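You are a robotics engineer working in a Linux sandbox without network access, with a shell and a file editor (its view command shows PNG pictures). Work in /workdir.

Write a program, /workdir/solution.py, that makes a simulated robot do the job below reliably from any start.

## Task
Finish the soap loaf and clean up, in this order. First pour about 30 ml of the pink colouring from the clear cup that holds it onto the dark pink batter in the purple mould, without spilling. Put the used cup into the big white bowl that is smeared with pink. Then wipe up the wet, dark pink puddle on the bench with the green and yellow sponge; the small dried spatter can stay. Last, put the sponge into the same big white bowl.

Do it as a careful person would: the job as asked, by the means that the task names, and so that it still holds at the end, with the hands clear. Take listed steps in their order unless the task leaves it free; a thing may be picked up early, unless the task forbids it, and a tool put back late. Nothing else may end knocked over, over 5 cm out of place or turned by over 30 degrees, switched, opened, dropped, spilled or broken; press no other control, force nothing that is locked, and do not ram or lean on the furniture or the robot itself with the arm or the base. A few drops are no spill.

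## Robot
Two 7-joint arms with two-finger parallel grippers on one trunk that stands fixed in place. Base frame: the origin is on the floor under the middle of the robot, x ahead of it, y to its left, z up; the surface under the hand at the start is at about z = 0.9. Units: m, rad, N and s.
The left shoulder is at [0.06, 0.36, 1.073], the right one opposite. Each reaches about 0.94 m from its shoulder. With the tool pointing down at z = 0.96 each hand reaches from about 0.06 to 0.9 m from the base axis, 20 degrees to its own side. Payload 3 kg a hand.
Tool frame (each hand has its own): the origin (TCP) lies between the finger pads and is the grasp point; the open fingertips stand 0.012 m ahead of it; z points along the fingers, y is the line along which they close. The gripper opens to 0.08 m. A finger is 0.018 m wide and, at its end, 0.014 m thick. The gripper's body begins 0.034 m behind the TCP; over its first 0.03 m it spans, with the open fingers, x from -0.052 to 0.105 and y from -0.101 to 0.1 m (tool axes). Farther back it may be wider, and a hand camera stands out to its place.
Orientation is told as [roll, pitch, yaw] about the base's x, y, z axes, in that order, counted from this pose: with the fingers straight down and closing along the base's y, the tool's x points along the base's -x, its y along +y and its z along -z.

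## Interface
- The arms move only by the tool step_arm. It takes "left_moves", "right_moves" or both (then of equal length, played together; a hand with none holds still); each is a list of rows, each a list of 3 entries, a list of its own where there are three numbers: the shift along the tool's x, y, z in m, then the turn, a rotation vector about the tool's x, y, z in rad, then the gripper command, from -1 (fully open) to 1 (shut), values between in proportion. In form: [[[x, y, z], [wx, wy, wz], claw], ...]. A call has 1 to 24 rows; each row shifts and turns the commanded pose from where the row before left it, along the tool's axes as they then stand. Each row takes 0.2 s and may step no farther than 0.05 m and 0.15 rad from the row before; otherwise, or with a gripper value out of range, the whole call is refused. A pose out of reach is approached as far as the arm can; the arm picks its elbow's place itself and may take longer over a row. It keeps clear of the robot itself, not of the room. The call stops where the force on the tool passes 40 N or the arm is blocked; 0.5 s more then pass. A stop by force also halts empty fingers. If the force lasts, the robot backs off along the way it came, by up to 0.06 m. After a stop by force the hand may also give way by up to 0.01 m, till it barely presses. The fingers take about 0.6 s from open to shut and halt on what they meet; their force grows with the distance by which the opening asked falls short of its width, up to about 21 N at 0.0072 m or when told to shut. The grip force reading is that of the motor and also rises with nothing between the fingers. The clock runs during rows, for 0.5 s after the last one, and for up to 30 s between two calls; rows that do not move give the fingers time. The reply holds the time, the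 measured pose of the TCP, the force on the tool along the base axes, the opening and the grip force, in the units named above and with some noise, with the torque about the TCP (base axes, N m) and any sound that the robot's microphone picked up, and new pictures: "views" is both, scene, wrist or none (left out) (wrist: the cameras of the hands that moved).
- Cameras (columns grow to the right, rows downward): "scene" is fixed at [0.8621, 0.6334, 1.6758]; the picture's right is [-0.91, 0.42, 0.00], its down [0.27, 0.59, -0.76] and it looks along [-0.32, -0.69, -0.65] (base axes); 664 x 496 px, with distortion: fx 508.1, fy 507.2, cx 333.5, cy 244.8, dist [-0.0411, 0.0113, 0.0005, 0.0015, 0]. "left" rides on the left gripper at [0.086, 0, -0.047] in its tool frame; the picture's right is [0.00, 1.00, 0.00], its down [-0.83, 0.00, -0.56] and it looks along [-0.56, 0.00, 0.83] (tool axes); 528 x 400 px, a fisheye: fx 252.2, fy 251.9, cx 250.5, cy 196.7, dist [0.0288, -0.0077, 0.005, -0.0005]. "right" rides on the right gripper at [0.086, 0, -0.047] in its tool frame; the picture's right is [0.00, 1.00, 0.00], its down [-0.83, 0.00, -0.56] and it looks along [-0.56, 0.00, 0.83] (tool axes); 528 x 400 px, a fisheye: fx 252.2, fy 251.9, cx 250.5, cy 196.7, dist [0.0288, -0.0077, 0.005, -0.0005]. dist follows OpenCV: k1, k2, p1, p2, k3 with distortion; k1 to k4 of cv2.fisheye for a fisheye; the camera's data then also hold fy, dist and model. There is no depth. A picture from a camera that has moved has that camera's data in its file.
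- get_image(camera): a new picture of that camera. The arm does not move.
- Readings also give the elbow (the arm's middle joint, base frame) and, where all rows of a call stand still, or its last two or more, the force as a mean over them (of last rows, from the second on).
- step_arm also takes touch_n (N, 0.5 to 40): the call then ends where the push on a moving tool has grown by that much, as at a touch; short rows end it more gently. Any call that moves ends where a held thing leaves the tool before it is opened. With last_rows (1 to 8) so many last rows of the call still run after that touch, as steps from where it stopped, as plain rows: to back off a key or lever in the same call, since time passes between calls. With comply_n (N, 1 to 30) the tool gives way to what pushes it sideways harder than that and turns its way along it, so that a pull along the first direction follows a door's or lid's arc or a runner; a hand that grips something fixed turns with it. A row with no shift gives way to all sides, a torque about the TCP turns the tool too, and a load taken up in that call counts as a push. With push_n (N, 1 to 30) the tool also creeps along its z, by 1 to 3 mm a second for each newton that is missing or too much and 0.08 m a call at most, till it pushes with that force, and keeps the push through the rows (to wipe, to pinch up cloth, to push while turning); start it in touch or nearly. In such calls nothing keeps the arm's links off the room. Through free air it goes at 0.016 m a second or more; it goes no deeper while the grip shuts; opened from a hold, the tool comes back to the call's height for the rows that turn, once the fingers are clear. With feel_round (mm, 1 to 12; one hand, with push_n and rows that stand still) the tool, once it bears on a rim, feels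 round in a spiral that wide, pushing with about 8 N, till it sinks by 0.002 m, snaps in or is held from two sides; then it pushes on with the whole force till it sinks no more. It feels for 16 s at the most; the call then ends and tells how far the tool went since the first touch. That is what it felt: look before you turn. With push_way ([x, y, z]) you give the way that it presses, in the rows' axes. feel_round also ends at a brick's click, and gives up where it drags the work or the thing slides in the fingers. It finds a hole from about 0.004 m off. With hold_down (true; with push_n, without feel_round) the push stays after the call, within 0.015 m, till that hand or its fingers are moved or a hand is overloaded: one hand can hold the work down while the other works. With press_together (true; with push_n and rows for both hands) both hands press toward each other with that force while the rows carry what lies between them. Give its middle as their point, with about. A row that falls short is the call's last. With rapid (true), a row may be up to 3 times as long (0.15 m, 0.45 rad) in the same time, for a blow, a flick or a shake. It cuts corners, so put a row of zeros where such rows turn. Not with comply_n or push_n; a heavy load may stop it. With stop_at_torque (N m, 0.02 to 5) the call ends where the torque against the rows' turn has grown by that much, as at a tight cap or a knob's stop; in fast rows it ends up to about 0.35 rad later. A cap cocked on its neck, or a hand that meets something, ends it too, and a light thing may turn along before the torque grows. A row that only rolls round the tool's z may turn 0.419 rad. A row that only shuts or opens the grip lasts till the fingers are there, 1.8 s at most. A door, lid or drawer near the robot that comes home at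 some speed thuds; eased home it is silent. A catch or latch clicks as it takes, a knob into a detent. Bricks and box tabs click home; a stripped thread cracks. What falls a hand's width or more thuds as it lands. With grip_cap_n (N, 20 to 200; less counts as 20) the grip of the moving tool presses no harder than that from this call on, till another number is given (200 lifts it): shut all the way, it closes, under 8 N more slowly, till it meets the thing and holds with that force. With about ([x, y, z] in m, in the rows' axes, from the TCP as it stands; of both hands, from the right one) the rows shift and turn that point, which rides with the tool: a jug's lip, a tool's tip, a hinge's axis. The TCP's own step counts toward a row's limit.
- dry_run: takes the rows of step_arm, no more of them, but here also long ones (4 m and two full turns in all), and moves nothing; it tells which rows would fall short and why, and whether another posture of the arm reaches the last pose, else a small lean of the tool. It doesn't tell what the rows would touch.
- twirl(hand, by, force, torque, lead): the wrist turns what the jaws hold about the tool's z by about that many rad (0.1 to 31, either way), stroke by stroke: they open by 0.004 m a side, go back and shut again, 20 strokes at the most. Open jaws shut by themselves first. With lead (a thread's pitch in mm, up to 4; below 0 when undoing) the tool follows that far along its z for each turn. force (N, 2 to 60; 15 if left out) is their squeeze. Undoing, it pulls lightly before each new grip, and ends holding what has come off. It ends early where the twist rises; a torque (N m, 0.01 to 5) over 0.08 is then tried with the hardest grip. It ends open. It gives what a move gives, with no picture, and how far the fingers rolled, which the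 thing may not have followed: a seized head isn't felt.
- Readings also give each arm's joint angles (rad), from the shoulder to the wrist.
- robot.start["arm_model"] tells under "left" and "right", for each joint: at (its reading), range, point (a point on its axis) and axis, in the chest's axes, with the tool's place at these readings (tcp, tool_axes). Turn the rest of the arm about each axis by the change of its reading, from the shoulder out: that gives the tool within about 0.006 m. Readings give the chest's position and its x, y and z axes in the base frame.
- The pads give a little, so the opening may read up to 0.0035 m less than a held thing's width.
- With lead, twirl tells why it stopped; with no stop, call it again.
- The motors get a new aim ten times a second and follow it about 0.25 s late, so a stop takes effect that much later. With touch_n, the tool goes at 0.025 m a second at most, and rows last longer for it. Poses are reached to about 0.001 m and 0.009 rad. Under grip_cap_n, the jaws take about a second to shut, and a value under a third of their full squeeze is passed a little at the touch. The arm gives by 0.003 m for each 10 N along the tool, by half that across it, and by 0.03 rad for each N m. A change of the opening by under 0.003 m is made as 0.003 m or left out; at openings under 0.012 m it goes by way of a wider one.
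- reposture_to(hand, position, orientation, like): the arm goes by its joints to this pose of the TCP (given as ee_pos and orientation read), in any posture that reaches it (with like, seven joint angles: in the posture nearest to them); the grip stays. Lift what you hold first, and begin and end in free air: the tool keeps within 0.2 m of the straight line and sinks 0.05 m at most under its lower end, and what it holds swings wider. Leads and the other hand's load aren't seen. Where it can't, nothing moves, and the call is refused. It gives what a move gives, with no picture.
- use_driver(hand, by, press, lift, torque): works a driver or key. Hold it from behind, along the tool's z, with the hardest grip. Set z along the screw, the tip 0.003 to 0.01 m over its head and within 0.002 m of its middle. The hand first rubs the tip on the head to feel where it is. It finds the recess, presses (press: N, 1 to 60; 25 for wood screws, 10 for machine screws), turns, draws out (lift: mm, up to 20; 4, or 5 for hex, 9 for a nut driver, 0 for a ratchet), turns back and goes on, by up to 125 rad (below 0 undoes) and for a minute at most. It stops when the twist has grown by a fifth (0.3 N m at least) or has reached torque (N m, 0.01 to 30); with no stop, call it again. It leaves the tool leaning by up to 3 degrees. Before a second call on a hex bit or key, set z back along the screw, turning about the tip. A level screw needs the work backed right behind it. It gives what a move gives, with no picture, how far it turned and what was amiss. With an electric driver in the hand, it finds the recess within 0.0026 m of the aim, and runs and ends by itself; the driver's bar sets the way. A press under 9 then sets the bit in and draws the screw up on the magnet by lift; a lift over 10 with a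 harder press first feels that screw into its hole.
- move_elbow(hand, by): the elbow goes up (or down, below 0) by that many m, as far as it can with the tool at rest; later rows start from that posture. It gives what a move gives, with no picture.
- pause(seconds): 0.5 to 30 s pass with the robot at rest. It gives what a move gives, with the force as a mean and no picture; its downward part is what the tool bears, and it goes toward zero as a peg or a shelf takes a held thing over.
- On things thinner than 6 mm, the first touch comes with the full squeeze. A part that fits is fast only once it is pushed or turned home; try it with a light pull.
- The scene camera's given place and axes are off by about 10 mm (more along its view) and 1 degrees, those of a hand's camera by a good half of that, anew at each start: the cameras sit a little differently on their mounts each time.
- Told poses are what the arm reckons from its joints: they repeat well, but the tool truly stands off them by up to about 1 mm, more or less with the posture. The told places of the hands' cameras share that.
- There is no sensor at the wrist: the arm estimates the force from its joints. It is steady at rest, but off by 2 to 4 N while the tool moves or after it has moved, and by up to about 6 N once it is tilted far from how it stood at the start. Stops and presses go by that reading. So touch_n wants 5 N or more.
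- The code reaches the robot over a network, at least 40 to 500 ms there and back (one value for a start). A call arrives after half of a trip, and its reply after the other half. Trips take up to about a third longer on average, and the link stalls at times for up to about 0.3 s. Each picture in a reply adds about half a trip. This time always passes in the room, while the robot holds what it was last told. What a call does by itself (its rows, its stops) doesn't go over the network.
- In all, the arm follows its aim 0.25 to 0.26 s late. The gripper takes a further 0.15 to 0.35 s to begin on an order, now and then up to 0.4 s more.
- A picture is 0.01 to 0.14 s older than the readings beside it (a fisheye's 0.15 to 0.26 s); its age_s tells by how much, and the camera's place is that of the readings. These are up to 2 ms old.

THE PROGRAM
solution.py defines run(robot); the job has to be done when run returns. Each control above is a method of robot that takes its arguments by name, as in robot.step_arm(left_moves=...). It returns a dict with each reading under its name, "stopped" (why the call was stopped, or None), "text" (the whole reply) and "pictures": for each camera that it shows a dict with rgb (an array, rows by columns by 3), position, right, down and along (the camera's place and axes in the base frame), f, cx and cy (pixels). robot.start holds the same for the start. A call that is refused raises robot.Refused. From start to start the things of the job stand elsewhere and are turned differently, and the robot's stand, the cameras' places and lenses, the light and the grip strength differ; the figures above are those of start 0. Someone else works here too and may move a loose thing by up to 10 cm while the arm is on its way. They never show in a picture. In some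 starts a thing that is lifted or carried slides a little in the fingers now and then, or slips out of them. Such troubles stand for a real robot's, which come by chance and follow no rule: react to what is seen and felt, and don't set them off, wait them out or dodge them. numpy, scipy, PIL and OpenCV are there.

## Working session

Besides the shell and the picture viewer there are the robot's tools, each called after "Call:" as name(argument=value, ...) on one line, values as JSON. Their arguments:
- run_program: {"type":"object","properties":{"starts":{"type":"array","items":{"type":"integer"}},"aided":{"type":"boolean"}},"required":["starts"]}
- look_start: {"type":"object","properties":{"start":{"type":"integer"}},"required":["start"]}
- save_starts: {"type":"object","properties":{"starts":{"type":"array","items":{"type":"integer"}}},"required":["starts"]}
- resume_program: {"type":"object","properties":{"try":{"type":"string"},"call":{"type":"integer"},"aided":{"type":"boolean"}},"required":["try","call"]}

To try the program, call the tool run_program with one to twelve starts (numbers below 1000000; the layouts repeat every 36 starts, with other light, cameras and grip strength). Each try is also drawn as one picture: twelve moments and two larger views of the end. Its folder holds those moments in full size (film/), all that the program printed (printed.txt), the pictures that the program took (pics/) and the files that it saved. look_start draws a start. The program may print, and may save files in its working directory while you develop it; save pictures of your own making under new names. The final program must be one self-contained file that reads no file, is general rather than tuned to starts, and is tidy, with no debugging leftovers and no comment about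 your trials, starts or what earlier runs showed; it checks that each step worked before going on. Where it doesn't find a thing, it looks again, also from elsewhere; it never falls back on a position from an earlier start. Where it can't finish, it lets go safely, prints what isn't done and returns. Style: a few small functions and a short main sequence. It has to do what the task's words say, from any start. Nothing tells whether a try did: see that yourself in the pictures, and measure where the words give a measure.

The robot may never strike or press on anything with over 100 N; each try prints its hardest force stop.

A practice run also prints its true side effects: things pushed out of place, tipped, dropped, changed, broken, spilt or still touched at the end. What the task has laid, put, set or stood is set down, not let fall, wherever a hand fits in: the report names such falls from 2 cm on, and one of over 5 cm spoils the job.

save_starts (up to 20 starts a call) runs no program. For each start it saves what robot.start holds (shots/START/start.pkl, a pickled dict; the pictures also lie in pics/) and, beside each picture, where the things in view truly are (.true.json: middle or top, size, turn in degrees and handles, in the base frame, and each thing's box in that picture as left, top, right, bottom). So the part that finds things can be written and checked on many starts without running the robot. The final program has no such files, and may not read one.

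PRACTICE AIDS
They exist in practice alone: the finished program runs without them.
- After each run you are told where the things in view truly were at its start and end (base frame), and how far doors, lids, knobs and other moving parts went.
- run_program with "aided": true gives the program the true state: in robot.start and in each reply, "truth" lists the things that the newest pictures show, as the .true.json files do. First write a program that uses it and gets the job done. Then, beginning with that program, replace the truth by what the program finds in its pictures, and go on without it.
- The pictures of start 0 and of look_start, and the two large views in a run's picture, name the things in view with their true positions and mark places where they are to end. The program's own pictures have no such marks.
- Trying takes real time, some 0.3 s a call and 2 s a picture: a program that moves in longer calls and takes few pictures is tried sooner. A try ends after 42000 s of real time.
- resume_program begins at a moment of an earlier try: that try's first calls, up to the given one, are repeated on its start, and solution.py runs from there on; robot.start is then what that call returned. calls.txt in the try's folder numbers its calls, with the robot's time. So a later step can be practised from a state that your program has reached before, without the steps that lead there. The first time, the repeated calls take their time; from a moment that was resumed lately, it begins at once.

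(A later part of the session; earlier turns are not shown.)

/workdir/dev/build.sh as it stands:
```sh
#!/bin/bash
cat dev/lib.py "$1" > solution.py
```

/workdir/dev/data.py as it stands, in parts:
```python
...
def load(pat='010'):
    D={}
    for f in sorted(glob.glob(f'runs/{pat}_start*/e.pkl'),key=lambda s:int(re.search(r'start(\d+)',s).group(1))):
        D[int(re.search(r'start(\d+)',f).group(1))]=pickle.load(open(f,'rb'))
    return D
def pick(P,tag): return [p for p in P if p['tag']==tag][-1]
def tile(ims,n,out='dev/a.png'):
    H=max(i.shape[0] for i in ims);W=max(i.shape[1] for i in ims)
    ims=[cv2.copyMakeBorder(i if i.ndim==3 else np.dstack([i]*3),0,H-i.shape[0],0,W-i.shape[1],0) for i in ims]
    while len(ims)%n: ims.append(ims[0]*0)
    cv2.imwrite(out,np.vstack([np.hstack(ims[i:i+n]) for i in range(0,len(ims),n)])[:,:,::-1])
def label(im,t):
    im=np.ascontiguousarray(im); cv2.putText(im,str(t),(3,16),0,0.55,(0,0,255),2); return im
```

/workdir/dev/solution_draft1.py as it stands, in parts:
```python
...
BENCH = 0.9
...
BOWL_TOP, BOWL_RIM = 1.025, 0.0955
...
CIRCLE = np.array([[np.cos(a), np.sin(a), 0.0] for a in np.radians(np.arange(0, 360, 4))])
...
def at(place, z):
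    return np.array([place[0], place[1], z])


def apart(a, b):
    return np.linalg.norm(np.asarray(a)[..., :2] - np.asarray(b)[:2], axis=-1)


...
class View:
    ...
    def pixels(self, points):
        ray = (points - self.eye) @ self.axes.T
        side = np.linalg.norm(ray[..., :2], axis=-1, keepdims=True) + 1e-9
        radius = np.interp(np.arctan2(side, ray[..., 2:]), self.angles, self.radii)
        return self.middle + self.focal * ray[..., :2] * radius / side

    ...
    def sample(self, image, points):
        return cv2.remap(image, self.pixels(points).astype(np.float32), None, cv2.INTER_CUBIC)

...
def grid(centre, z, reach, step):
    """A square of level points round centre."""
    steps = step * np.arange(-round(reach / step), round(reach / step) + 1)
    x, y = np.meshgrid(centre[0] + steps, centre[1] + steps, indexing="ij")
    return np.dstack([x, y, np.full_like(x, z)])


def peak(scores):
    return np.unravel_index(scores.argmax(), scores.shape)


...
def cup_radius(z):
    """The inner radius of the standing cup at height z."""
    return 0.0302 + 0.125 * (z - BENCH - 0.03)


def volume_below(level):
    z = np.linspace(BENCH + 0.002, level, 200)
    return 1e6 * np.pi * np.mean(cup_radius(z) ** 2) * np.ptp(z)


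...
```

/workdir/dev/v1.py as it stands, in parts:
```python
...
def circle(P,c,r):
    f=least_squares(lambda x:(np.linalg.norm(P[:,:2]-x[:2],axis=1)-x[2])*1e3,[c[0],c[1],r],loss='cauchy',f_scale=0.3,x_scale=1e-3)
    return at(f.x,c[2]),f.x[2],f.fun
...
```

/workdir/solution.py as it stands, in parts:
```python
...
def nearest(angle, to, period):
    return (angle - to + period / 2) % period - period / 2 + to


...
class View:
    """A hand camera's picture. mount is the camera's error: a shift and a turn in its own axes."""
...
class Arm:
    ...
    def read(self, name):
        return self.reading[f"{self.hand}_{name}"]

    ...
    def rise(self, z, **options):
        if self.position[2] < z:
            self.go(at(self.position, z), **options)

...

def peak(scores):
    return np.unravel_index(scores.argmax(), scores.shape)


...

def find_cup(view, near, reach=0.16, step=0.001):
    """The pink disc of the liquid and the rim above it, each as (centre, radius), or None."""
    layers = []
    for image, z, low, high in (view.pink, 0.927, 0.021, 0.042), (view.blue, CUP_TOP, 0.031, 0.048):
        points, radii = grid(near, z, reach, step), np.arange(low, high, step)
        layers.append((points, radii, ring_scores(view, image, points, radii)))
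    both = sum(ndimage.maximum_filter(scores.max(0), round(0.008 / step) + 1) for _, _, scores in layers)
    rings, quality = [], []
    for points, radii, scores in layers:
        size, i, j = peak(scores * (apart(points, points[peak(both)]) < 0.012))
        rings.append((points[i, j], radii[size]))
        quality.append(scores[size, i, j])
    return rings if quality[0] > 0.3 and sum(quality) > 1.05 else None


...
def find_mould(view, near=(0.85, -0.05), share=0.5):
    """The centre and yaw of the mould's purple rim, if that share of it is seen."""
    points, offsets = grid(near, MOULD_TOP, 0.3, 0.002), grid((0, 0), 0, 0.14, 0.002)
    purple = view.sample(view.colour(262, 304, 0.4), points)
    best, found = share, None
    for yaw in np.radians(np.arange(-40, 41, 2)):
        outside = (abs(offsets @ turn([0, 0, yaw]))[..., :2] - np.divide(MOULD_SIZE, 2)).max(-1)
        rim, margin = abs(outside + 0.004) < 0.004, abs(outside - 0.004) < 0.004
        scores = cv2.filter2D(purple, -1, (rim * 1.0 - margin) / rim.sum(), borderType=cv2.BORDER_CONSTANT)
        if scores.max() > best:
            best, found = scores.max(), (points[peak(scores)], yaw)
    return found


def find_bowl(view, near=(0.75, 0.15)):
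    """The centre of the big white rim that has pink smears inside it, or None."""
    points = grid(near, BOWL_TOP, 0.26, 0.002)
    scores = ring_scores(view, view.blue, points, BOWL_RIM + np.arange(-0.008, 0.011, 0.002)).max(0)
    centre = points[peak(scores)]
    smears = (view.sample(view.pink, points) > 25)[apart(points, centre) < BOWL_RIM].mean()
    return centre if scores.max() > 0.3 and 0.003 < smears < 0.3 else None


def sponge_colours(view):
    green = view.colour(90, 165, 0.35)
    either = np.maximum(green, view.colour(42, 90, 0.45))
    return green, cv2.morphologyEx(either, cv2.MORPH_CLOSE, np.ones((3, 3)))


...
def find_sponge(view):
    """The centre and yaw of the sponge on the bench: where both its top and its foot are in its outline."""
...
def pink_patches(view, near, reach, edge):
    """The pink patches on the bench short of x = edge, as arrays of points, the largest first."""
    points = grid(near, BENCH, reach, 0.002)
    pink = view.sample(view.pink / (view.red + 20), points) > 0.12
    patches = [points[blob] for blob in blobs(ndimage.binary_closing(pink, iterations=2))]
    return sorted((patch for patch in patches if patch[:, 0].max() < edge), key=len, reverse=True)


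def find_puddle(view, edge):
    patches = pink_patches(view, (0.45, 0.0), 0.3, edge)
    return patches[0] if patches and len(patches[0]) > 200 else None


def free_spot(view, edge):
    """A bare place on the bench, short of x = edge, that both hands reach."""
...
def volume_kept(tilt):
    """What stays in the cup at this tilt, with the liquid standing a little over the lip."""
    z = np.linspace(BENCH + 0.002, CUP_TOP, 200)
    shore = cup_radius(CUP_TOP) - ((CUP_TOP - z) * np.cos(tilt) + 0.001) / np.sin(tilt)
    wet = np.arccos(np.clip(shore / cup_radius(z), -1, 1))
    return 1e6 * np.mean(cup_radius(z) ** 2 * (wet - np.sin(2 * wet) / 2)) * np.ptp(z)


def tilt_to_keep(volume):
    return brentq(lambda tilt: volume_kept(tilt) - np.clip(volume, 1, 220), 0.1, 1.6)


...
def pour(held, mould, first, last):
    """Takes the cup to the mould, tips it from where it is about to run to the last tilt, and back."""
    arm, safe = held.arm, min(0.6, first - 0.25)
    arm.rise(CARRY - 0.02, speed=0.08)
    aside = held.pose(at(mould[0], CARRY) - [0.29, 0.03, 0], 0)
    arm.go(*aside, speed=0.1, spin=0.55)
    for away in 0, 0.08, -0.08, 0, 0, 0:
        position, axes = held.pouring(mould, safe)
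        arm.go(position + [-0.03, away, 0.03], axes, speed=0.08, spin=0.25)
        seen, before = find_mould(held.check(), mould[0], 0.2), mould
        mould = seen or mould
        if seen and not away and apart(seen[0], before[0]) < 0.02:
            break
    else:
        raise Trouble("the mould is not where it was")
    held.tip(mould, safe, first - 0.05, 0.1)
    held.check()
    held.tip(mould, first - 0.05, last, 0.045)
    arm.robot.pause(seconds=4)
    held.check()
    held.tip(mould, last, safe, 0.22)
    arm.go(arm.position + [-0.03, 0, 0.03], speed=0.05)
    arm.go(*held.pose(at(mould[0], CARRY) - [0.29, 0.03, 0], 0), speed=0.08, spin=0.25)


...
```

```bash
cd /workdir; cat dev/data.py; cat dev/t3.py; cat > dev/t5.py <<'EOF'
import sys; sys.path.insert(0,'/workdir')
import numpy as np, solution as S
from scipy.optimize import brentq
data={63:58.7,65:53.7,66:51.5,67:47.3,68:46.2,69:42.3,70:40.6,73:33}
def kept(tilt,head,off):
    tilt=tilt-off
    z=np.linspace(S.BENCH+0.002,S.CUP_TOP,200)
    shore=S.cup_radius(S.CUP_TOP)-((S.CUP_TOP-z)*np.cos(tilt)+head)/np.sin(tilt)
    wet=np.arccos(np.clip(shore/S.cup_radius(z),-1,1))
    return 1e6*np.mean(S.cup_radius(z)**2*(wet-np.sin(2*wet)/2))*np.ptp(z)
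for head in 0,0.001,0.002,0.003,0.004,0.005,0.006:
  for off in 0,1,2,3,4,5:
    e=np.array([kept(np.radians(a),head,np.radians(off))-v for a,v in data.items()])
    if abs(e.mean())<2.5: print(head,off,e.round(1))
print(S.volume_below(0.9302))
EOF
python dev/t5.py
```

```text
import pickle,glob,re,cv2,numpy as np
def load(pat='010'):
    D={}
    for f in sorted(glob.glob(f'runs/{pat}_start*/e.pkl'),key=lambda s:int(re.search(r'start(\d+)',s).group(1))):
        D[int(re.search(r'start(\d+)',f).group(1))]=pickle.load(open(f,'rb'))
    return D
def pick(P,tag): return [p for p in P if p['tag']==tag][-1]
def tile(ims,n,out='dev/a.png'):
    H=max(i.shape[0] for i in ims);W=max(i.shape[1] for i in ims)
    ims=[cv2.copyMakeBorder(i if i.ndim==3 else np.dstack([i]*3),0,H-i.shape[0],0,W-i.shape[1],0) for i in ims]
    while len(ims)%n: ims.append(ims[0]*0)
    cv2.imwrite(out,np.vstack([np.hstack(ims[i:i+n]) for i in range(0,len(ims),n)])[:,:,::-1])
def label(im,t):
    im=np.ascontiguousarray(im); cv2.putText(im,str(t),(3,16),0,0.55,(0,0,255),2); return im
import sys,time; sys.path.insert(0,'dev'); sys.path.insert(0,'.')
from data import *; import solution as S; from solution import *
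D=load(); D.update(load('009'))
M={}; pairs=[]
for s,P in D.items():
  line=f'{s} {[p["tag"] for p in P if p["tag"][0]=="t"][-1]}'; hs=[]
  for H in 'RL':
    orb=[p for p in P if p['tag'].startswith(H+'orbit')]
    tr=lambda p:np.array([t for t in p['truth'] if t['name']=='colour cup'][0]['centre'])
    c=tr(orb[0]); t0=time.time()
    sights=[(v,find_cup(v,c)) for v in (View(p,np.zeros(6)) for p in orb)]
    x,m=fit_cup(sights,np.zeros(6),False); M[s,H]=m
    v=View(pick(P,H+'near'),m); r=find_cup(v,x,0.08)
    line+=f' | {H} {np.round(m[:3]*1e3).astype(int)} xy {np.round((x-c)[:2]*1e3,1)} h {(x[2]-.9)*1e3:.1f} near {r and np.round(apart(r[1][0],x)*1e3,1)}'; hs.append(x[2])
    if H=='R':
        p=pick(P,'Rafter3.0'); v=View(p,m); z=fit_cup([(v,find_cup(v,tr(p)))],m,True); line+=f' after {z and round((z[0][2]-.9)*1e3,1)}'; hs.append(z and z[0][2])
  th=float(line.split()[1][1:]); V=[volume_below(h) if h else np.nan for h in hs]
  print(line,'V',np.round(V,1),'model %.1f'%volume_kept(np.radians(th)),'t %.1f'%(time.time()-t0))
pickle.dump(M,open('dev/mounts.pkl','wb'))
0 5 [ 2.6  0.2 -1.2 -0.5 -2.8 -2.3 -3.8 -5.2]
0.001 4 [ 3.3  0.8 -0.6  0.1 -2.2 -1.6 -3.1 -4.5]
0.001 5 [ 7.1  4.5  3.   3.6  1.2  1.7  0.1 -1.6]
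0.002 3 [ 4.   1.6  0.2  0.9 -1.4 -0.8 -2.3 -3.7]
0.003 2 [ 4.8  2.4  1.   1.7 -0.6  0.  -1.5 -2.9]
0.004 0 [ 1.9 -0.4 -1.6 -0.8 -3.  -2.3 -3.7 -4.8]
0.004 1 [ 5.6  3.2  1.8  2.6  0.3  0.9 -0.6 -2. ]
0.005 0 [ 6.5  4.1  2.7  3.5  1.2  1.8  0.3 -1.1]
71.86300783421922
```

```bash
cd /workdir; ls runs; cat dev/e7.py | sed -n 1,140p; nproc
```

```text
003_start3
004_start3
005_start3
005_start4
006_start11
007_start11
008_start11
009_start23
010_start0
010_start1
010_start10
010_start12
010_start13
010_start14
010_start2
010_start5
010_start6
010_start7
010_start8
010_start9
PICS=[]; KNOWN={}
def snap(A,tag,name=None):
    p=A.look(); p['tag']=tag; PICS.append(p)
    for t in p['truth']: KNOWN[t['name']]=t
    p['known']=dict(KNOWN)
    t=KNOWN.get(name)
    print(tag,A.reading['t'],t and (t['centre'],t.get('tilt'),np.round(p['R'].T@(np.array(t['centre'])-p['tcp']),4).tolist()),'gap',p['gap'],A.read('gripper_force'),'q',A.read('joint angles'))
    return t and np.array(t['centre'])
def sponge_yaw():
    C=np.array(KNOWN['sponge']['corners'])[:,:2]; d=max([C[1]-C[0],C[2]-C[1]],key=np.linalg.norm); return np.arctan2(d[1],d[0])
CUP='colour cup'
def orbit(A,c,tag,yaws):
    for yaw in yaws:
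        A.go(at(c,1.07)+0.042*heading(yaw),frame(yaw),spin=0.7); c=snap(A,f'{tag}{yaw:.1f}',CUP)
    return c
def take_cup(A,c,R,depth,tag):
    for k in range(4):
        for j in range(3):
            A.go(at(c,1.06),R); A.go(at(c,1.01),R); c2=snap(A,tag+'near',CUP)
            if np.linalg.norm(c2-c)<0.002: break
            c=c2; print('MOVED'); A.go(A.p+0.06*UP)
        A.go(at(c,0.978-depth),speed=0.04,touch_n=8)
        A.claw=1.; A.follow([(A.p,A.R)]*10,grip_cap_n=20); print(A.reading['text']); snap(A,tag+'held',CUP)
        why=A.go(A.p+0.03*UP,speed=0.04) or A.go(A.p+0.11*UP,speed=0.08)
        if not why: snap(A,tag+'lifted',CUP); return
        A.grip(0.08); A.go(at(A.p,1.1)); c=snap(A,tag+'slipped',CUP)
def run(robot):
    try: job(robot)
    finally: pickle.dump(PICS,open('e.pkl','wb'))
def job(robot):
    for t in robot.start['truth']: KNOWN[t['name']]=t
    rng=np.random.default_rng(int(robot.start['pictures']['scene']['rgb'].sum()))
    L,R=Arm(robot,'left'),Arm(robot,'right')
    m=np.array(KNOWN['purple soap mould']['centre']); b=np.array(KNOWN['batter bowl']['centre'])+[-0.002,-0.017,0]
    L.go([0.35,0.42,1.25],frame(-1.3,-0.2))
    R.go([0.62,-0.06,1.25],frame(0,0)); m=snap(R,'mould','purple soap mould')
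    R.go([0.47,-0.15,1.28],frame(0,0.45)); c=snap(R,'survey',CUP); c0=c
    c=orbit(R,c,'Rorbit',(-1.6,1.6,0))
    take_cup(R,c,frame(0),0.008,'R')
    R.go(at(m,1.13)-[0.3,0.03,0],frame(np.pi+0.2),speed=0.1); snap(R,'flipped',CUP)
    ax=heading(np.radians(-4))
    def pose(t):
        F=frame(np.pi+0.2,t); lip=at(m-0.048*ax,0.995+max(0.078*np.cos(t),0.04))
        return lip-F@[-0.036,0,-0.008],F
    p,F=pose(np.radians(35)); R.go(p+[-0.03,0,0.03],F,speed=0.08,spin=0.25); snap(R,'pre',CUP); R.go(p,speed=0.05)
    final=int(rng.integers(62,74)); print('FINAL',final)
    for a,z in ((35,50),(50,final)):
        R.follow([pose(np.radians(t)) for t in np.linspace(a,z,(z-a)*(1 if a<50 else 2)+1)[1:]]); snap(R,f't{z}',CUP)
    R.reading=robot.pause(seconds=4); snap(R,'final',CUP)
    R.follow([pose(np.radians(t)) for t in np.linspace(final,35,14)[1:]])
    R.go(p+[-0.03,0,0.03],speed=0.05); R.go(at(m,1.13)-[0.28,0.03,0],frame(np.pi+0.2),speed=0.08,spin=0.25); snap(R,'upright',CUP)
    snap(L,'spot'); sp=np.array(KNOWN['sponge']['centre']); pud=m+[-0.392,0.015,0]
    spot=max(([m[0]-dx,y] for dx in (0.35,0.4,0.45) for y in np.arange(-0.2,0.15,0.02)),key=lambda q:min(np.linalg.norm(q-sp[:2]),np.linalg.norm(q-pud[:2])+0.03,0.14)-0.1*abs(q[1]))
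    R.go(at(spot,1.1),speed=0.1); R.go(at(spot,0.99),speed=0.08); R.go(at(spot,0.962),speed=0.015,touch_n=5); R.grip(0.08); R.go(at(spot,1.07),speed=0.08)
    c=orbit(R,spot,'Rafter',(3.0,))
    R.go(at(R.p,1.2)); R.go([0.35,-0.5,1.25],frame(1.3,-0.2))
    L.go([0.55,0.13,1.28],frame(0,0)); b=snap(L,'Lbowl','batter bowl')+[-0.002,-0.017,0]
    L.go([0.45,0.05,1.28],frame(0,0.45)); c=snap(L,'Lsurvey',CUP)
    c=orbit(L,c,'Lorbit',(0.1,-1.5,-3.1))
    take_cup(L,c,frame(np.pi,0.14),0.0,'L')
    L.go(at(b,1.13)-[0.09,-0.01,0],frame(np.pi+0.25,0.14),speed=0.1); b=snap(L,'overbowl','batter bowl')+[-0.002,-0.017,0]
    L.go(at(b,1.12)-[0.03,0,0],speed=0.1); L.go(at(b,1.06),speed=0.06); L.go(at(b,1.025)+[0.021,0,0],speed=0.05); L.go(at(L.p,0.985),speed=0.015,touch_n=5); print('z',L.p[2]); L.grip(0.08)
    L.go(at(L.p,1.03),speed=0.05); L.go(at(b,1.12)-[0.06,-0.02,0],speed=0.1); L.go(at(b,1.17)-[0.1,-0.02,0],frame(np.pi,0.45)); snap(L,'cupin',CUP)
    L.go([0.45,0.05,1.28],frame(0,0.45),spin=0.7); s=snap(L,'Lsurvey2','sponge')
    L.go(at(pud,1.08)+[0.06,0,0],frame(0,0.1)); snap(L,'puddle')
    a=(sponge_yaw()+np.pi/2+0.6)%np.pi-np.pi/2-0.6
    L.go(at(s,1.1),frame(a)); s=snap(L,'sp above','sponge')
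    lay=np.array([m[0]-0.38,0.12]); a=rng.choice([0.3,0.6,0.9,1.2]); print('A',a)
    L.go(at(lay,1.1),frame(a-np.pi)); print(L.read('joint angles'))
    L.go(at(lay,0.985),frame(a-np.pi,np.radians(55))); print(L.read('joint angles'),L.read('elbow'))
    L.go(at(lay,1.14),frame(np.pi,-0.1),speed=0.1); print(L.read('joint angles'))
    L.go(at(b,1.135)-[0.055,0,0],speed=0.1); snap(L,'sp over')
2
```

```bash
cd /workdir; python - <<'EOF'
import re
s=open('solution.py').read()
s=s.replace("np.cos(tilt) + 0.001) / np.sin(tilt)","np.cos(tilt) + 0.0045) / np.sin(tilt)")
s=s.replace("min(0.6, first - 0.25)","min(0.6, first - 0.35)")
s=s.replace("first - 0.05, 0.1)","first - 0.17, 0.085)").replace("first - 0.05, last, 0.045)","first - 0.17, last, 0.044)")
open('solution.py','w').write(s)
EOF
cat > dev/t6.py <<'EOF'
import sys,time; sys.path.insert(0,'dev'); sys.path.insert(0,'.')
from data import *; import solution as S; from solution import *
D=load(); D.update(load('009')); M=pickle.load(open('dev/mounts.pkl','rb')); Z=np.zeros(6)
print(np.degrees([tilt_to_keep(72),tilt_to_keep(42)]))
def K(p,n): return np.array(p['known'][n]['centre'])
def mm(a): return np.round(np.asarray(a)[:2]*1e3).astype(int).tolist()
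for s,P in D.items():
    tags=[p['tag'] for p in P]; line=f'{s}:'
    t0=time.time()
    for tag,m in ('mould',Z),('mould',M[s,'R']),('pre',M[s,'R']):
        p=pick(P,tag); c=K(p,'purple soap mould')
        r=find_mould(View(p,m)) if tag=='mould' else find_mould(View(p,m),c,0.2)
        line+=f' {tag} {r and (mm(r[0]-c),round(np.degrees(r[1])))}'
    for tag,m in ('Lbowl',Z),('Lbowl',M[s,'L']),('overbowl',M[s,'L']),('sp over',M[s,'L']),('cupin',M[s,'L']):
        if tag not in tags: continue
        p=pick(P,tag); c=K(p,'batter bowl')+[-0.002,-0.017,0]
        r=find_bowl(View(p,m)) if tag=='Lbowl' else find_bowl(View(p,m),c)
        line+=f' {tag} {None if r is None else mm(r-c)}'
    print(line,'%.1f'%(time.time()-t0))
EOF
python dev/t6.py
```

```text
[60.61192568 69.00800676]
0: mould ([5, -7], -4) mould ([3, 1], -4) pre ([-2, 2], -4) Lbowl [-5, 0] Lbowl [-5, -4] overbowl [-238, -40] sp over None cupin [-4, -4] 1.1
1: mould ([6, 5], -4) mould ([4, 3], -4) pre ([2, -2], -4) Lbowl None Lbowl None overbowl [-206, -16] sp over None cupin [-2, -2] 1.1
2: mould ([6, 7], -4) mould ([4, 5], -4) pre ([-2, 0], -4) Lbowl None Lbowl None overbowl None sp over None cupin [0, -4] 1.1
5: mould ([5, -3], -4) mould ([1, 3], -4) pre ([2, 0], -4) Lbowl None Lbowl None overbowl [-216, -22] sp over [-58, 36] cupin [-4, -4] 1.1
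6: mould ([2, -1], -4) mould ([2, -3], -4) pre ([-2, 0], -4) Lbowl [-1, 0] Lbowl [1, -4] overbowl [-208, -24] sp over None cupin [-2, -4] 1.1
7: mould ([-2, -1], -4) mould ([2, -1], -4) pre ([0, 0], -4) Lbowl None Lbowl None overbowl None sp over None cupin [-2, -2] 1.1
8: mould ([2, 1], -4) mould ([4, 1], -4) pre ([-2, 0], -4) Lbowl None Lbowl None overbowl [-212, -30] sp over None cupin [-2, -2] 1.1
9: mould ([4, -9], -6) mould ([4, -1], -4) pre ([0, 2], -4) Lbowl None Lbowl None overbowl [-216, -22] sp over None cupin [-4, -2] 1.1
10: mould ([-8, 1], -4) mould ([2, 3], -4) pre ([0, 2], -4) Lbowl None Lbowl None overbowl [-238, -16] sp over None cupin [-2, -4] 1.1
12: mould ([-1, -5], -4) mould ([1, 3], -4) pre ([-2, 2], -4) Lbowl None Lbowl None overbowl [-200, -24] sp over None cupin [-2, -4] 1.2
13: mould ([-1, 7], -4) mould ([1, 1], -4) pre ([-4, 2], -4) Lbowl None Lbowl None overbowl [-212, -14] sp over None cupin [-2, -4] 1.2
14: mould ([-5, 3], -4) mould ([3, 1], -4) pre ([0, 2], -4) Lbowl None Lbowl None overbowl [-214, -26] sp over None cupin [-4, -2] 1.2Traceback (most recent call last):
  File "/workdir/dev/t6.py", line 11, in <module>
    p=pick(P,tag); c=K(p,'purple soap mould')
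                     ~^^^^^^^^^^^^^^^^^^^^^^^
  File "/workdir/dev/t6.py", line 5, in K
    def K(p,n): return np.array(p['known'][n]['centre'])
                                ~^^^^^^^^^
KeyError: 'known'
```

```bash
cd /workdir; cat > dev/t7.py <<'EOF'
import sys,time; sys.path.insert(0,'dev'); sys.path.insert(0,'.')
from data import *; import solution as S; from solution import *
D=load(); M=pickle.load(open('dev/mounts.pkl','rb')); Z=np.zeros(6)
def K(p,n): return np.array(p['known'][n]['centre'])
ims=[]
for s in 0,1,7:
    P=D[s]
    for tag in 'Lbowl','overbowl','sp over','cupin':
        p=pick(P,tag); v=View(p,M[s,'L']); c=at(K(p,'batter bowl')+[-0.005,-0.02,0],BOWL_TOP)
        im=p['rgb'].copy()
        for q in v.pixels(c+CIRCLE*BOWL_RIM)[::3]: cv2.circle(im,tuple(int(round(a)) for a in q),1,(0,255,0),-1)
        ims.append(label(im,f'{s} {tag}'))
tile(ims,4)
EOF
python dev/t7.py
```

```text
(no output)
```

View /workdir/dev/a.png

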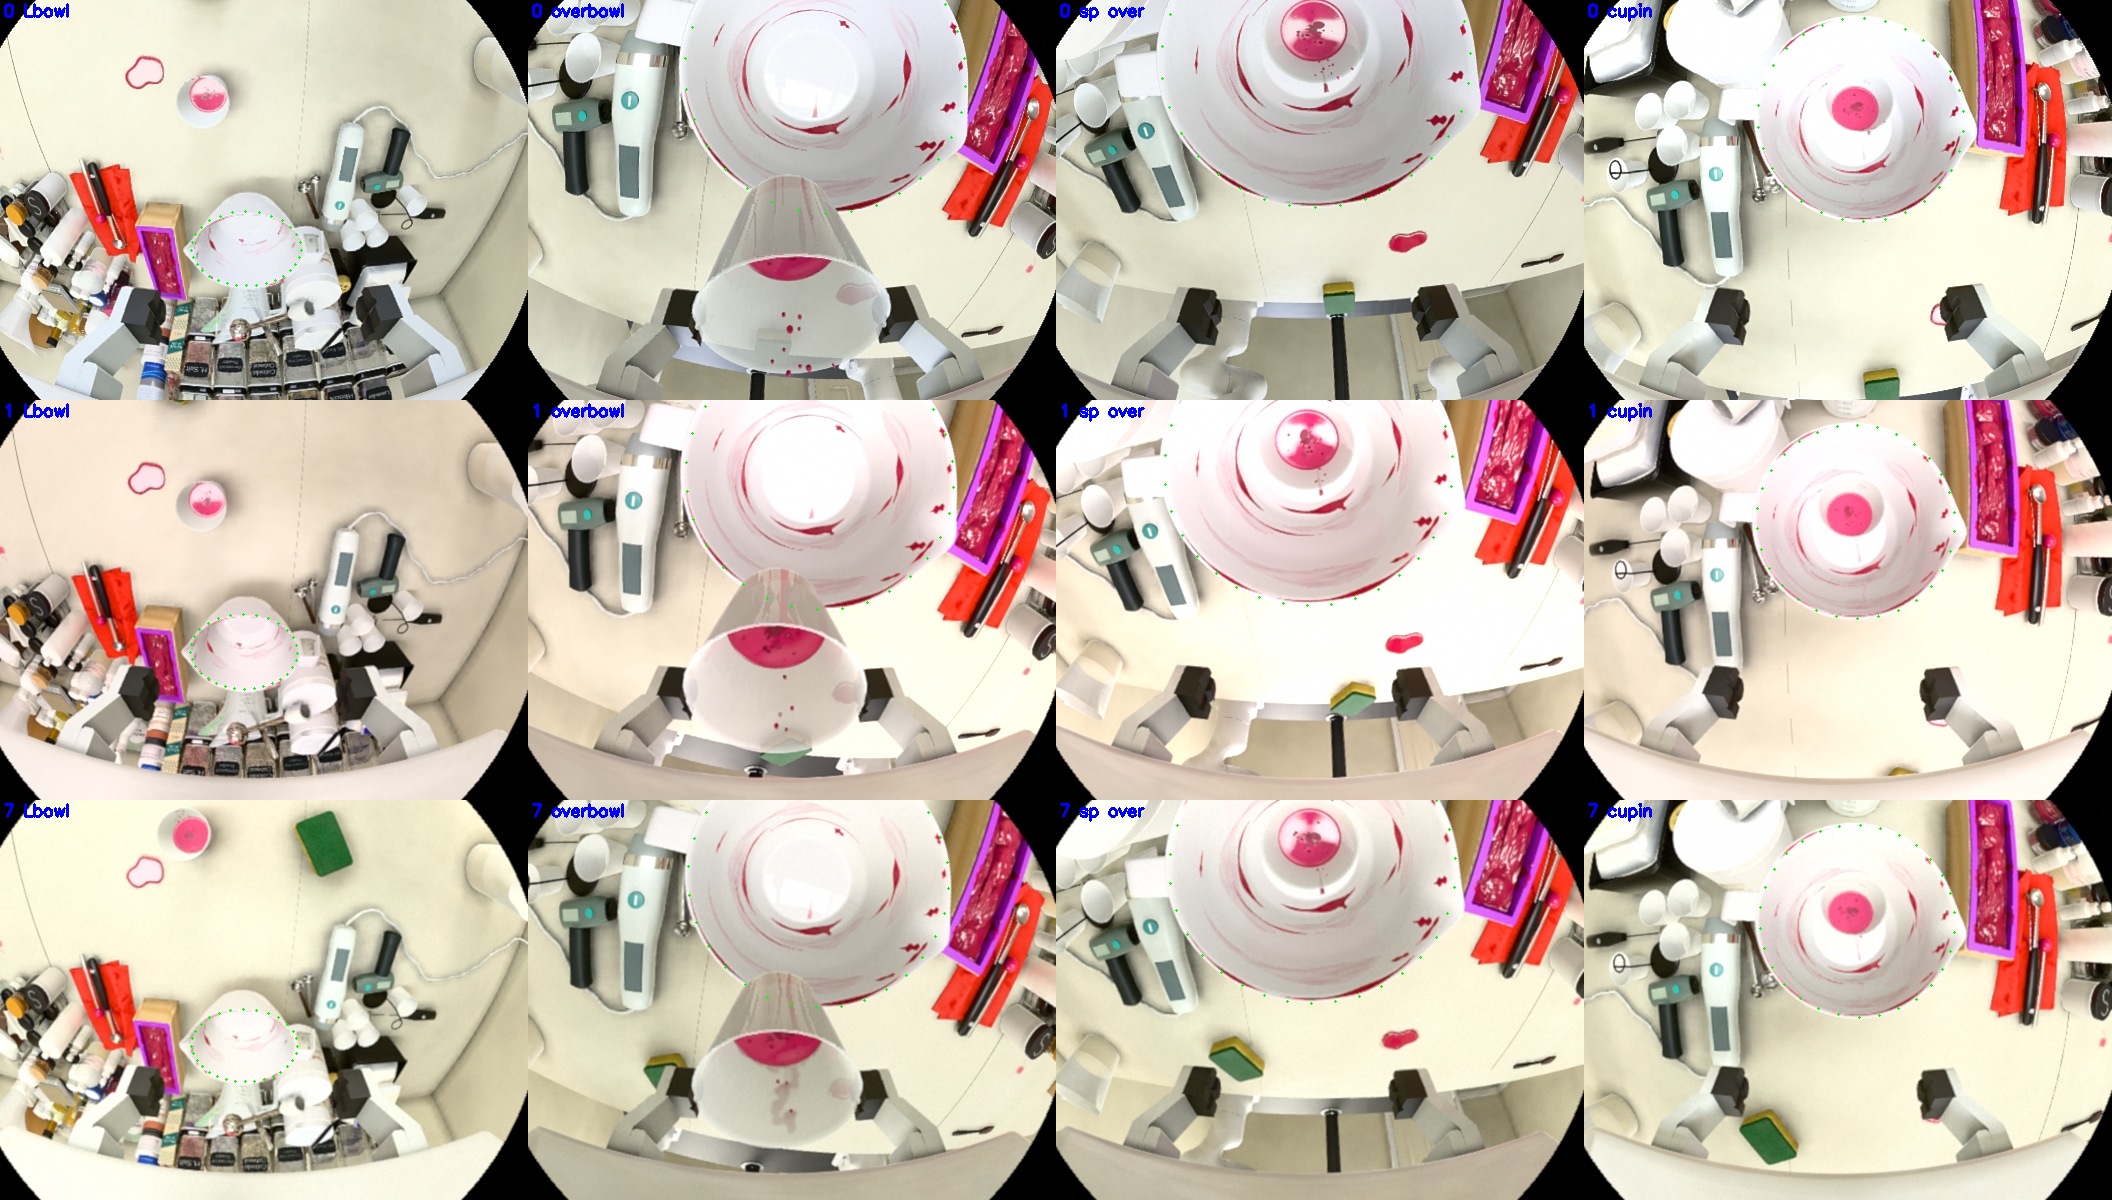

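```bash
cd /workdir; cat > dev/t8.py <<'EOF'
import sys,time; sys.path.insert(0,'dev'); sys.path.insert(0,'.')
from data import *; import solution as S; from solution import *
D=load(); M=pickle.load(open('dev/mounts.pkl','rb')); Z=np.zeros(6)
def K(p,n): return np.array(p['known'][n]['centre'])
def mm(a): return np.round(np.asarray(a)[:2]*1e3).astype(int).tolist()
def ring_scores(view, image, points, radii, order=1, eps=1.0):
    step = points[1, 0, 0] - points[0, 0, 0]
    dx,dy = np.gradient(cv2.GaussianBlur(view.sample(image, points), (0, 0), 1))
    slopes = (-(dx+1j*dy)/np.sqrt(dx**2+dy**2+eps**2))**order
    offsets = grid((0, 0), 0, max(radii) + 2 * step, step) @ [1,1j,0]
    scores = []
    for radius in radii:
        ring = (1 - abs(abs(offsets) - radius) / step).clip(0)
        kernel = ring/ring.sum()*np.exp(1j*order*np.angle(offsets))
        scores.append(sum(cv2.filter2D(np.float32(part(slopes)), -1, part(kernel), borderType=cv2.BORDER_CONSTANT) for part in (np.real,np.imag)))
    return np.array(scores)
for chan in 'blue','sum':
 print(chan)
 for s,P in D.items():
    line=f'{s}:'
    for tag,m in ('Lbowl',Z),('overbowl',M[s,'L']),('sp over',M[s,'L']),('cupin',M[s,'L']):
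        p=pick(P,tag); c=K(p,'batter bowl')+[-0.004,-0.02,0]; v=View(p,m)
        points=grid(c,BOWL_TOP,0.26,0.002); radii=BOWL_RIM+np.arange(-0.006,0.009,0.002)
        f=lambda im: ring_scores(v,im,points,radii,2)
        sc=f(v.blue) if chan=='blue' else (f(v.blue)+f(v.red)+f(v.green))/3
        sc=sc.max(0); near=apart(points,c)<0.012
        b=peak(sc*near); o=peak(sc*(apart(points,c)>0.02))
        sm=(v.sample(v.pink,points)>25)[apart(points,points[b])<BOWL_RIM].mean()
        line+=f' | {tag} {mm(points[b]-c)} {sc[b]:.2f} vs {sc[o]:.2f}@{apart(points[o],c):.2f} sm {sm:.3f}'
    print(line)
EOF
python dev/t8.py
```

```text
blue
0: | Lbowl [4, 4] 0.66 vs 0.46@0.05 sm 0.004 | overbowl [2, 2] 0.39 vs 0.46@0.24 sm 0.015 | sp over [2, 0] 0.52 vs 0.37@0.13 sm 0.039 | cupin [2, 0] 0.74 vs 0.48@0.03 sm 0.063
1: | Lbowl [4, 0] 0.71 vs 0.48@0.18 sm 0.000 | overbowl [2, 2] 0.41 vs 0.58@0.21 sm 0.010 | sp over [2, 0] 0.51 vs 0.39@0.13 sm 0.039 | cupin [2, 2] 0.81 vs 0.53@0.03 sm 0.059
2: | Lbowl [2, -6] 0.66 vs 0.45@0.06 sm 0.000 | overbowl [4, 0] 0.36 vs 0.42@0.21 sm 0.011 | sp over [4, 0] 0.46 vs 0.32@0.18 sm 0.032 | cupin [4, 0] 0.80 vs 0.42@0.02 sm 0.049
5: | Lbowl [-10, -2] 0.41 vs 0.68@0.02 sm 0.000 | overbowl [2, 2] 0.39 vs 0.54@0.22 sm 0.007 | sp over [2, 2] 0.50 vs 0.37@0.13 sm 0.026 | cupin [2, 2] 0.81 vs 0.50@0.02 sm 0.051
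6: | Lbowl [4, 4] 0.64 vs 0.41@0.06 sm 0.015 | overbowl [4, 2] 0.38 vs 0.55@0.21 sm 0.030 | sp over [2, 0] 0.50 vs 0.36@0.13 sm 0.059 | cupin [4, 2] 0.75 vs 0.50@0.03 sm 0.082
7: | Lbowl [-8, -8] 0.64 vs 0.55@0.02 sm 0.000 | overbowl [2, 0] 0.42 vs 0.54@0.21 sm 0.004 | sp over [0, 0] 0.56 vs 0.41@0.18 sm 0.031 | cupin [2, 2] 0.82 vs 0.51@0.03 sm 0.050
8: | Lbowl [-10, 4] 0.73 vs 0.50@0.02 sm 0.001 | overbowl [2, 2] 0.40 vs 0.56@0.21 sm 0.012 | sp over [2, 2] 0.54 vs 0.37@0.13 sm 0.041 | cupin [4, 2] 0.82 vs 0.52@0.02 sm 0.058
9: | Lbowl [-10, -2] 0.69 vs 0.55@0.02 sm 0.000 | overbowl [2, 2] 0.38 vs 0.56@0.21 sm 0.004 | sp over [0, 0] 0.52 vs 0.43@0.19 sm 0.023 | cupin [0, 0] 0.79 vs 0.50@0.02 sm 0.046
10: | Lbowl [6, -10] 0.67 vs 0.54@0.02 sm 0.000 | overbowl [2, 2] 0.39 vs 0.48@0.23 sm 0.008 | sp over [0, 0] 0.52 vs 0.35@0.12 sm 0.027 | cupin [2, 2] 0.79 vs 0.53@0.02 sm 0.049
12: | Lbowl [-10, -2] 0.61 vs 0.71@0.02 sm 0.000 | overbowl [4, 2] 0.42 vs 0.64@0.20 sm 0.005 | sp over [4, 0] 0.51 vs 0.41@0.18 sm 0.030 | cupin [4, 0] 0.80 vs 0.52@0.02 sm 0.050
13: | Lbowl [4, -8] 0.65 vs 0.45@0.06 sm 0.001 | overbowl [2, 0] 0.41 vs 0.52@0.21 sm 0.012 | sp over [2, 0] 0.56 vs 0.35@0.13 sm 0.034 | cupin [4, 2] 0.81 vs 0.54@0.02 sm 0.056
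14: | Lbowl [-2, 0] 0.62 vs 0.47@0.02 sm 0.000 | overbowl [2, 0] 0.39 vs 0.49@0.22 sm 0.003 | sp over [2, -2] 0.54 vs 0.39@0.13 sm 0.021 | cupin [2, 2] 0.80 vs 0.50@0.02 sm 0.046
sum
0: | Lbowl [4, 4] 0.66 vs 0.46@0.05 sm 0.004 | overbowl [0, 0] 0.40 vs 0.44@0.24 sm 0.015 | sp over [0, 0] 0.55 vs 0.38@0.13 sm 0.041 | cupin [0, -2] 0.74 vs 0.47@0.02 sm 0.061
1: | Lbowl [4, 0] 0.70 vs 0.48@0.18 sm 0.000 | overbowl [2, 2] 0.40 vs 0.52@0.21 sm 0.010 | sp over [2, 0] 0.50 vs 0.37@0.18 sm 0.039 | cupin [2, 2] 0.74 vs 0.49@0.03 sm 0.059
2: | Lbowl [-2, -6] 0.65 vs 0.43@0.03 sm 0.000 | overbowl [4, 0] 0.36 vs 0.41@0.21 sm 0.011 | sp over [4, 0] 0.45 vs 0.33@0.18 sm 0.032 | cupin [4, 0] 0.80 vs 0.37@0.02 sm 0.049
5: | Lbowl [-10, -2] 0.42 vs 0.68@0.02 sm 0.000 | overbowl [2, 2] 0.39 vs 0.50@0.22 sm 0.007 | sp over [2, 2] 0.50 vs 0.39@0.13 sm 0.026 | cupin [2, 2] 0.82 vs 0.44@0.02 sm 0.051
6: | Lbowl [2, 2] 0.63 vs 0.41@0.06 sm 0.013 | overbowl [4, 2] 0.39 vs 0.53@0.21 sm 0.030 | sp over [2, 0] 0.51 vs 0.38@0.13 sm 0.059 | cupin [4, 2] 0.78 vs 0.46@0.03 sm 0.082
7: | Lbowl [-8, -8] 0.62 vs 0.51@0.02 sm 0.000 | overbowl [2, 0] 0.42 vs 0.52@0.21 sm 0.004 | sp over [0, 0] 0.57 vs 0.40@0.18 sm 0.031 | cupin [2, 2] 0.79 vs 0.47@0.03 sm 0.050
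8: | Lbowl [-10, 4] 0.72 vs 0.48@0.02 sm 0.001 | overbowl [2, 2] 0.39 vs 0.53@0.21 sm 0.012 | sp over [2, 2] 0.54 vs 0.39@0.13 sm 0.041 | cupin [4, 2] 0.82 vs 0.50@0.02 sm 0.058
9: | Lbowl [-10, -2] 0.69 vs 0.55@0.02 sm 0.000 | overbowl [2, 2] 0.38 vs 0.53@0.21 sm 0.004 | sp over [0, 0] 0.54 vs 0.42@0.19 sm 0.023 | cupin [0, 0] 0.80 vs 0.47@0.02 sm 0.046
10: | Lbowl [6, -10] 0.67 vs 0.54@0.02 sm 0.000 | overbowl [0, 0] 0.39 vs 0.44@0.23 sm 0.009 | sp over [0, 0] 0.53 vs 0.36@0.12 sm 0.027 | cupin [2, 2] 0.79 vs 0.49@0.02 sm 0.049
12: | Lbowl [-10, -2] 0.62 vs 0.70@0.02 sm 0.000 | overbowl [4, 2] 0.42 vs 0.60@0.20 sm 0.005 | sp over [4, 0] 0.52 vs 0.40@0.13 sm 0.030 | cupin [2, -2] 0.79 vs 0.52@0.02 sm 0.050
13: | Lbowl [4, -10] 0.65 vs 0.46@0.02 sm 0.001 | overbowl [2, 0] 0.42 vs 0.49@0.21 sm 0.012 | sp over [2, 0] 0.57 vs 0.37@0.13 sm 0.034 | cupin [4, 2] 0.80 vs 0.52@0.02 sm 0.056
14: | Lbowl [-2, 0] 0.62 vs 0.45@0.02 sm 0.000 | overbowl [2, 0] 0.39 vs 0.44@0.21 sm 0.003 | sp over [2, -2] 0.56 vs 0.40@0.13 sm 0.021 | cupin [2, 2] 0.81 vs 0.48@0.02 sm 0.046
```

```bash
cd /workdir; python - <<'EOF'
s=open('solution.py').read()
a=s.index("def ring_scores"); b=s.index("def find_cup")
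s=s[:a]+'''def ring_scores(view, image, points, radii, order=1):
    """For each radius and point: the share of a circle there that lies on an edge of the image.

    With order 1 the image has to fall outward; with order 2 it may also rise.
    """
    step = points[1, 0, 0] - points[0, 0, 0]
    dx, dy = np.gradient(cv2.GaussianBlur(view.sample(image, points), (0, 0), 1))
    falls = (-(dx + 1j * dy) / np.sqrt(dx ** 2 + dy ** 2 + 1)) ** order
    offsets = grid((0, 0), 0, max(radii) + 2 * step, step) @ [1, 1j, 0]
    scores = []
    for radius in radii:
        ring = (1 - abs(abs(offsets) - radius) / step).clip(0)
        outward = ring / ring.sum() * np.exp(1j * order * np.angle(offsets))
        scores.append(correlate(falls.real, outward.real) + correlate(falls.imag, outward.imag))
    return np.array(scores)


'''+s[b:]
s=s.replace('''def peak(scores):''','''def correlate(image, kernel):
    return cv2.filter2D(np.float32(image), -1, np.float32(kernel), borderType=cv2.BORDER_CONSTANT)


def peak(scores):''')
s=s.replace("scores = cv2.filter2D(purple, -1, (rim * 1.0 - margin) / rim.sum(), borderType=cv2.BORDER_CONSTANT)","scores = correlate(purple, (rim * 1.0 - margin) / rim.sum())")
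a=s.index("def find_bowl"); b=s.index("def sponge_colours")
s=s[:a]+'''def find_bowl(view, near=(0.75, 0.15), reach=0.2):
    """The centre of the big round rim that has pink smears inside it, or None."""
    points = grid(near, BOWL_TOP, reach + BOWL_RIM, 0.002)
    scores = ring_scores(view, view.blue, points, BOWL_RIM + np.arange(-0.006, 0.009, 0.002), 2).max(0)
    best = peak(scores * (apart(points, near) < reach))
    smears = (view.sample(view.pink, points) > 20)[apart(points, points[best]) < BOWL_RIM].mean()
    return points[best] if scores[best] > 0.48 and 0.002 < smears < 0.3 else None


'''+s[b:]
open('solution.py','w').write(s)
EOF
cat > dev/t9.py <<'EOF'
import sys,time; sys.path.insert(0,'dev'); sys.path.insert(0,'.')
from data import *; import solution as S; from solution import *
D=load(); M=pickle.load(open('dev/mounts.pkl','rb')); Z=np.zeros(6)
def K(p,n): return np.array(p['known'][n]['centre'])
def mm(a): return np.round(np.asarray(a)[:2]*1e3).astype(int).tolist()
def syaw(p):
    C=np.array(p['known']['sponge']['corners'])[:,:2]; d=max([C[1]-C[0],C[2]-C[1]],key=np.linalg.norm); return np.arctan2(d[1],d[0])
for s,P in D.items():
    line=f'{s}:'; t0=time.time()
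    for tag,m in ('survey',Z),('Lsurvey',Z),('cupin',M[s,'L']):
        p=pick(P,tag); c=K(p,'colour cup'); v=View(p,m)
        r=find_cup(v,(0.45,-0.1),0.36,0.002) if tag!='cupin' else find_cup(v,K(p,'batter bowl'))
        line+=f' {tag} {r and mm(r[0][0]-c)}'
    for tag in 'Lsurvey2','sp above':
        p=pick(P,tag); c=K(p,'sponge'); r=find_sponge(View(p,M[s,'L']))
        line+=f' | {tag} {r and (mm(r[0]-c),round(np.degrees(nearest(r[1]-syaw(p),0,np.pi))))}'
    m=K(P[-1],'purple soap mould')
    for tag in 'Lsurvey2','puddle':
        p=pick(P,tag); v=View(p,M[s,'L']); r=find_puddle(v,m[0]-0.26)
        line+=f' | {tag} {None if r is None else (mm(r.mean(0)-m),len(r),mm(np.ptp(r,axis=0)))} {[len(q) for q in pink_patches(v,m[:2]+[-0.39,0.015],0.18,m[0]-0.26)]}'
    p=pick(P,'spot'); r=free_spot(View(p,Z),m[0]-0.33); line+=f' | spot {mm(r)} dsp {apart(r,K(p,"sponge")):.2f} dpud {apart(r,m[:2]+[-0.392,0.015]):.2f}'
    print(line,'%.1f'%(time.time()-t0))
EOF
python dev/t9.py
```

```text
0: survey [17, -16] Lsurvey [5, 2] cupin [-3, -1] | Lsurvey2 ([0, 0], -1) | sp above ([2, 0], 1) | Lsurvey2 ([-377, 12], 285, [24, 60]) [289] | puddle ([-392, 21], 574, [54, 66]) [579] | spot [488, 92] dsp 0.16 dpud 0.14 1.1
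1: survey [9, 2] Lsurvey [4, -1] cupin [-2, 0] | Lsurvey2 ([-1, -2], 2) | sp above ([-1, 0], 1) | Lsurvey2 ([-377, 12], 286, [22, 62]) [286] | puddle ([-393, 23], 538, [54, 64]) [538] | spot [472, 80] dsp 0.16 dpud 0.13 1.0
2: survey [6, 13] Lsurvey [-9, -5] cupin [1, -2] | Lsurvey2 ([2, -2], -1) | sp above ([0, -1], 0) | Lsurvey2 None [4] | puddle ([-389, 14], 643, [50, 66]) [643] | spot [448, 52] dsp 0.17 dpud 0.15 1.0
5: survey [8, -6] Lsurvey [-14, 0] cupin [-2, 0] | Lsurvey2 ([3, -1], 0) | sp above ([-2, 0], 0) | Lsurvey2 None [133] | puddle ([-393, 22], 447, [50, 58]) [449] | spot [364, -68] dsp 0.24 dpud 0.14 1.0
6: survey [0, -2] Lsurvey [-1, -2] cupin [-1, 0] | Lsurvey2 ([4, 1], 0) | sp above ([4, 0], 0) | Lsurvey2 ([-391, 27], 346, [52, 62]) [346, 11, 7] | puddle ([-389, 17], 678, [52, 68]) [678] | spot [364, -104] dsp 0.21 dpud 0.13 1.0
7: survey [4, -9] Lsurvey [-5, -5] cupin [-3, 0] | Lsurvey2 ([5, -7], -3) | sp above ([0, -2], -2) | Lsurvey2 None [167] | puddle ([-395, 21], 463, [44, 54]) [463] | spot [388, 60] dsp 0.20 dpud 0.16 1.0
8: survey [2, 0] Lsurvey [-6, 2] cupin [-1, -1] | Lsurvey2 ([2, -1], 0) | sp above ([1, -1], 0) | Lsurvey2 ([-396, 13], 238, [40, 56]) [238, 14, 5] | puddle ([-390, 16], 643, [50, 66]) [643] | spot [368, 16] dsp 0.17 dpud 0.15 1.0
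9: survey [5, -6] Lsurvey [2, 2] cupin [-4, 1] | Lsurvey2 ([4, -3], -1) | sp above ([0, 0], -1) | Lsurvey2 None [101] | puddle ([-393, 23], 548, [54, 62]) [548] | spot [364, -104] dsp 0.39 dpud 0.13 1.0
10: survey [-1, 0] Lsurvey [6, -18] cupin [-4, 1] | Lsurvey2 ([3, -2], -1) | sp above ([-1, -1], 0) | Lsurvey2 None [] | puddle ([-395, 22], 475, [48, 56]) [475, 7] | spot [508, 148] dsp 0.15 dpud 0.21 1.0
12: survey [-4, -8] Lsurvey [-10, -1] cupin [0, -1] | Lsurvey2 ([2, 0], -1) | sp above ([0, 1], 0) | Lsurvey2 None [4] | puddle ([-394, 22], 458, [46, 58]) [460] | spot [492, -116] dsp 0.35 dpud 0.12 1.0
13: survey [2, -2] Lsurvey [-4, -10] cupin [-1, 0] | Lsurvey2 ([3, -4], -1) | sp above ([0, -2], 0) | Lsurvey2 None [] | puddle ([-392, 23], 399, [50, 54]) [376, 25] | spot [464, 44] dsp 0.15 dpud 0.15 1.0
14: survey [-9, -2] Lsurvey [-1, 1] cupin [-3, 1] | Lsurvey2 ([0, -2], -1) | sp above ([0, -1], -1) | Lsurvey2 None [] | puddle ([-391, 21], 492, [52, 60]) [490] | spot [448, 56] dsp 0.22 dpud 0.16 1.0
```

```bash
cd /workdir; cat > dev/t10.py <<'EOF'
import sys,time; sys.path.insert(0,'dev'); sys.path.insert(0,'.')
from data import *; import solution as S; from solution import *
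D=load(); M=pickle.load(open('dev/mounts.pkl','rb')); Z=np.zeros(6)
def K(p,n): return np.array(p['known'][n]['centre'])
ims=[]
for tag in 'mould','survey','Lsurvey2','puddle','spot','Lbowl','sp over':
  for s,P in D.items():
    m=K(P[-1],'purple soap mould'); p=pick(P,tag); v=View(p,M[s,'R' if tag in('mould','survey') else 'L'])
    pts=grid(m[:2]+[-0.392,0.02],BENCH,0.06,0.0008)
    ims.append(label(v.sample(p['rgb'],pts),f'{s} {tag}'))
tile(ims,12)
EOF
python dev/t10.py
```

```text
(no output)
```

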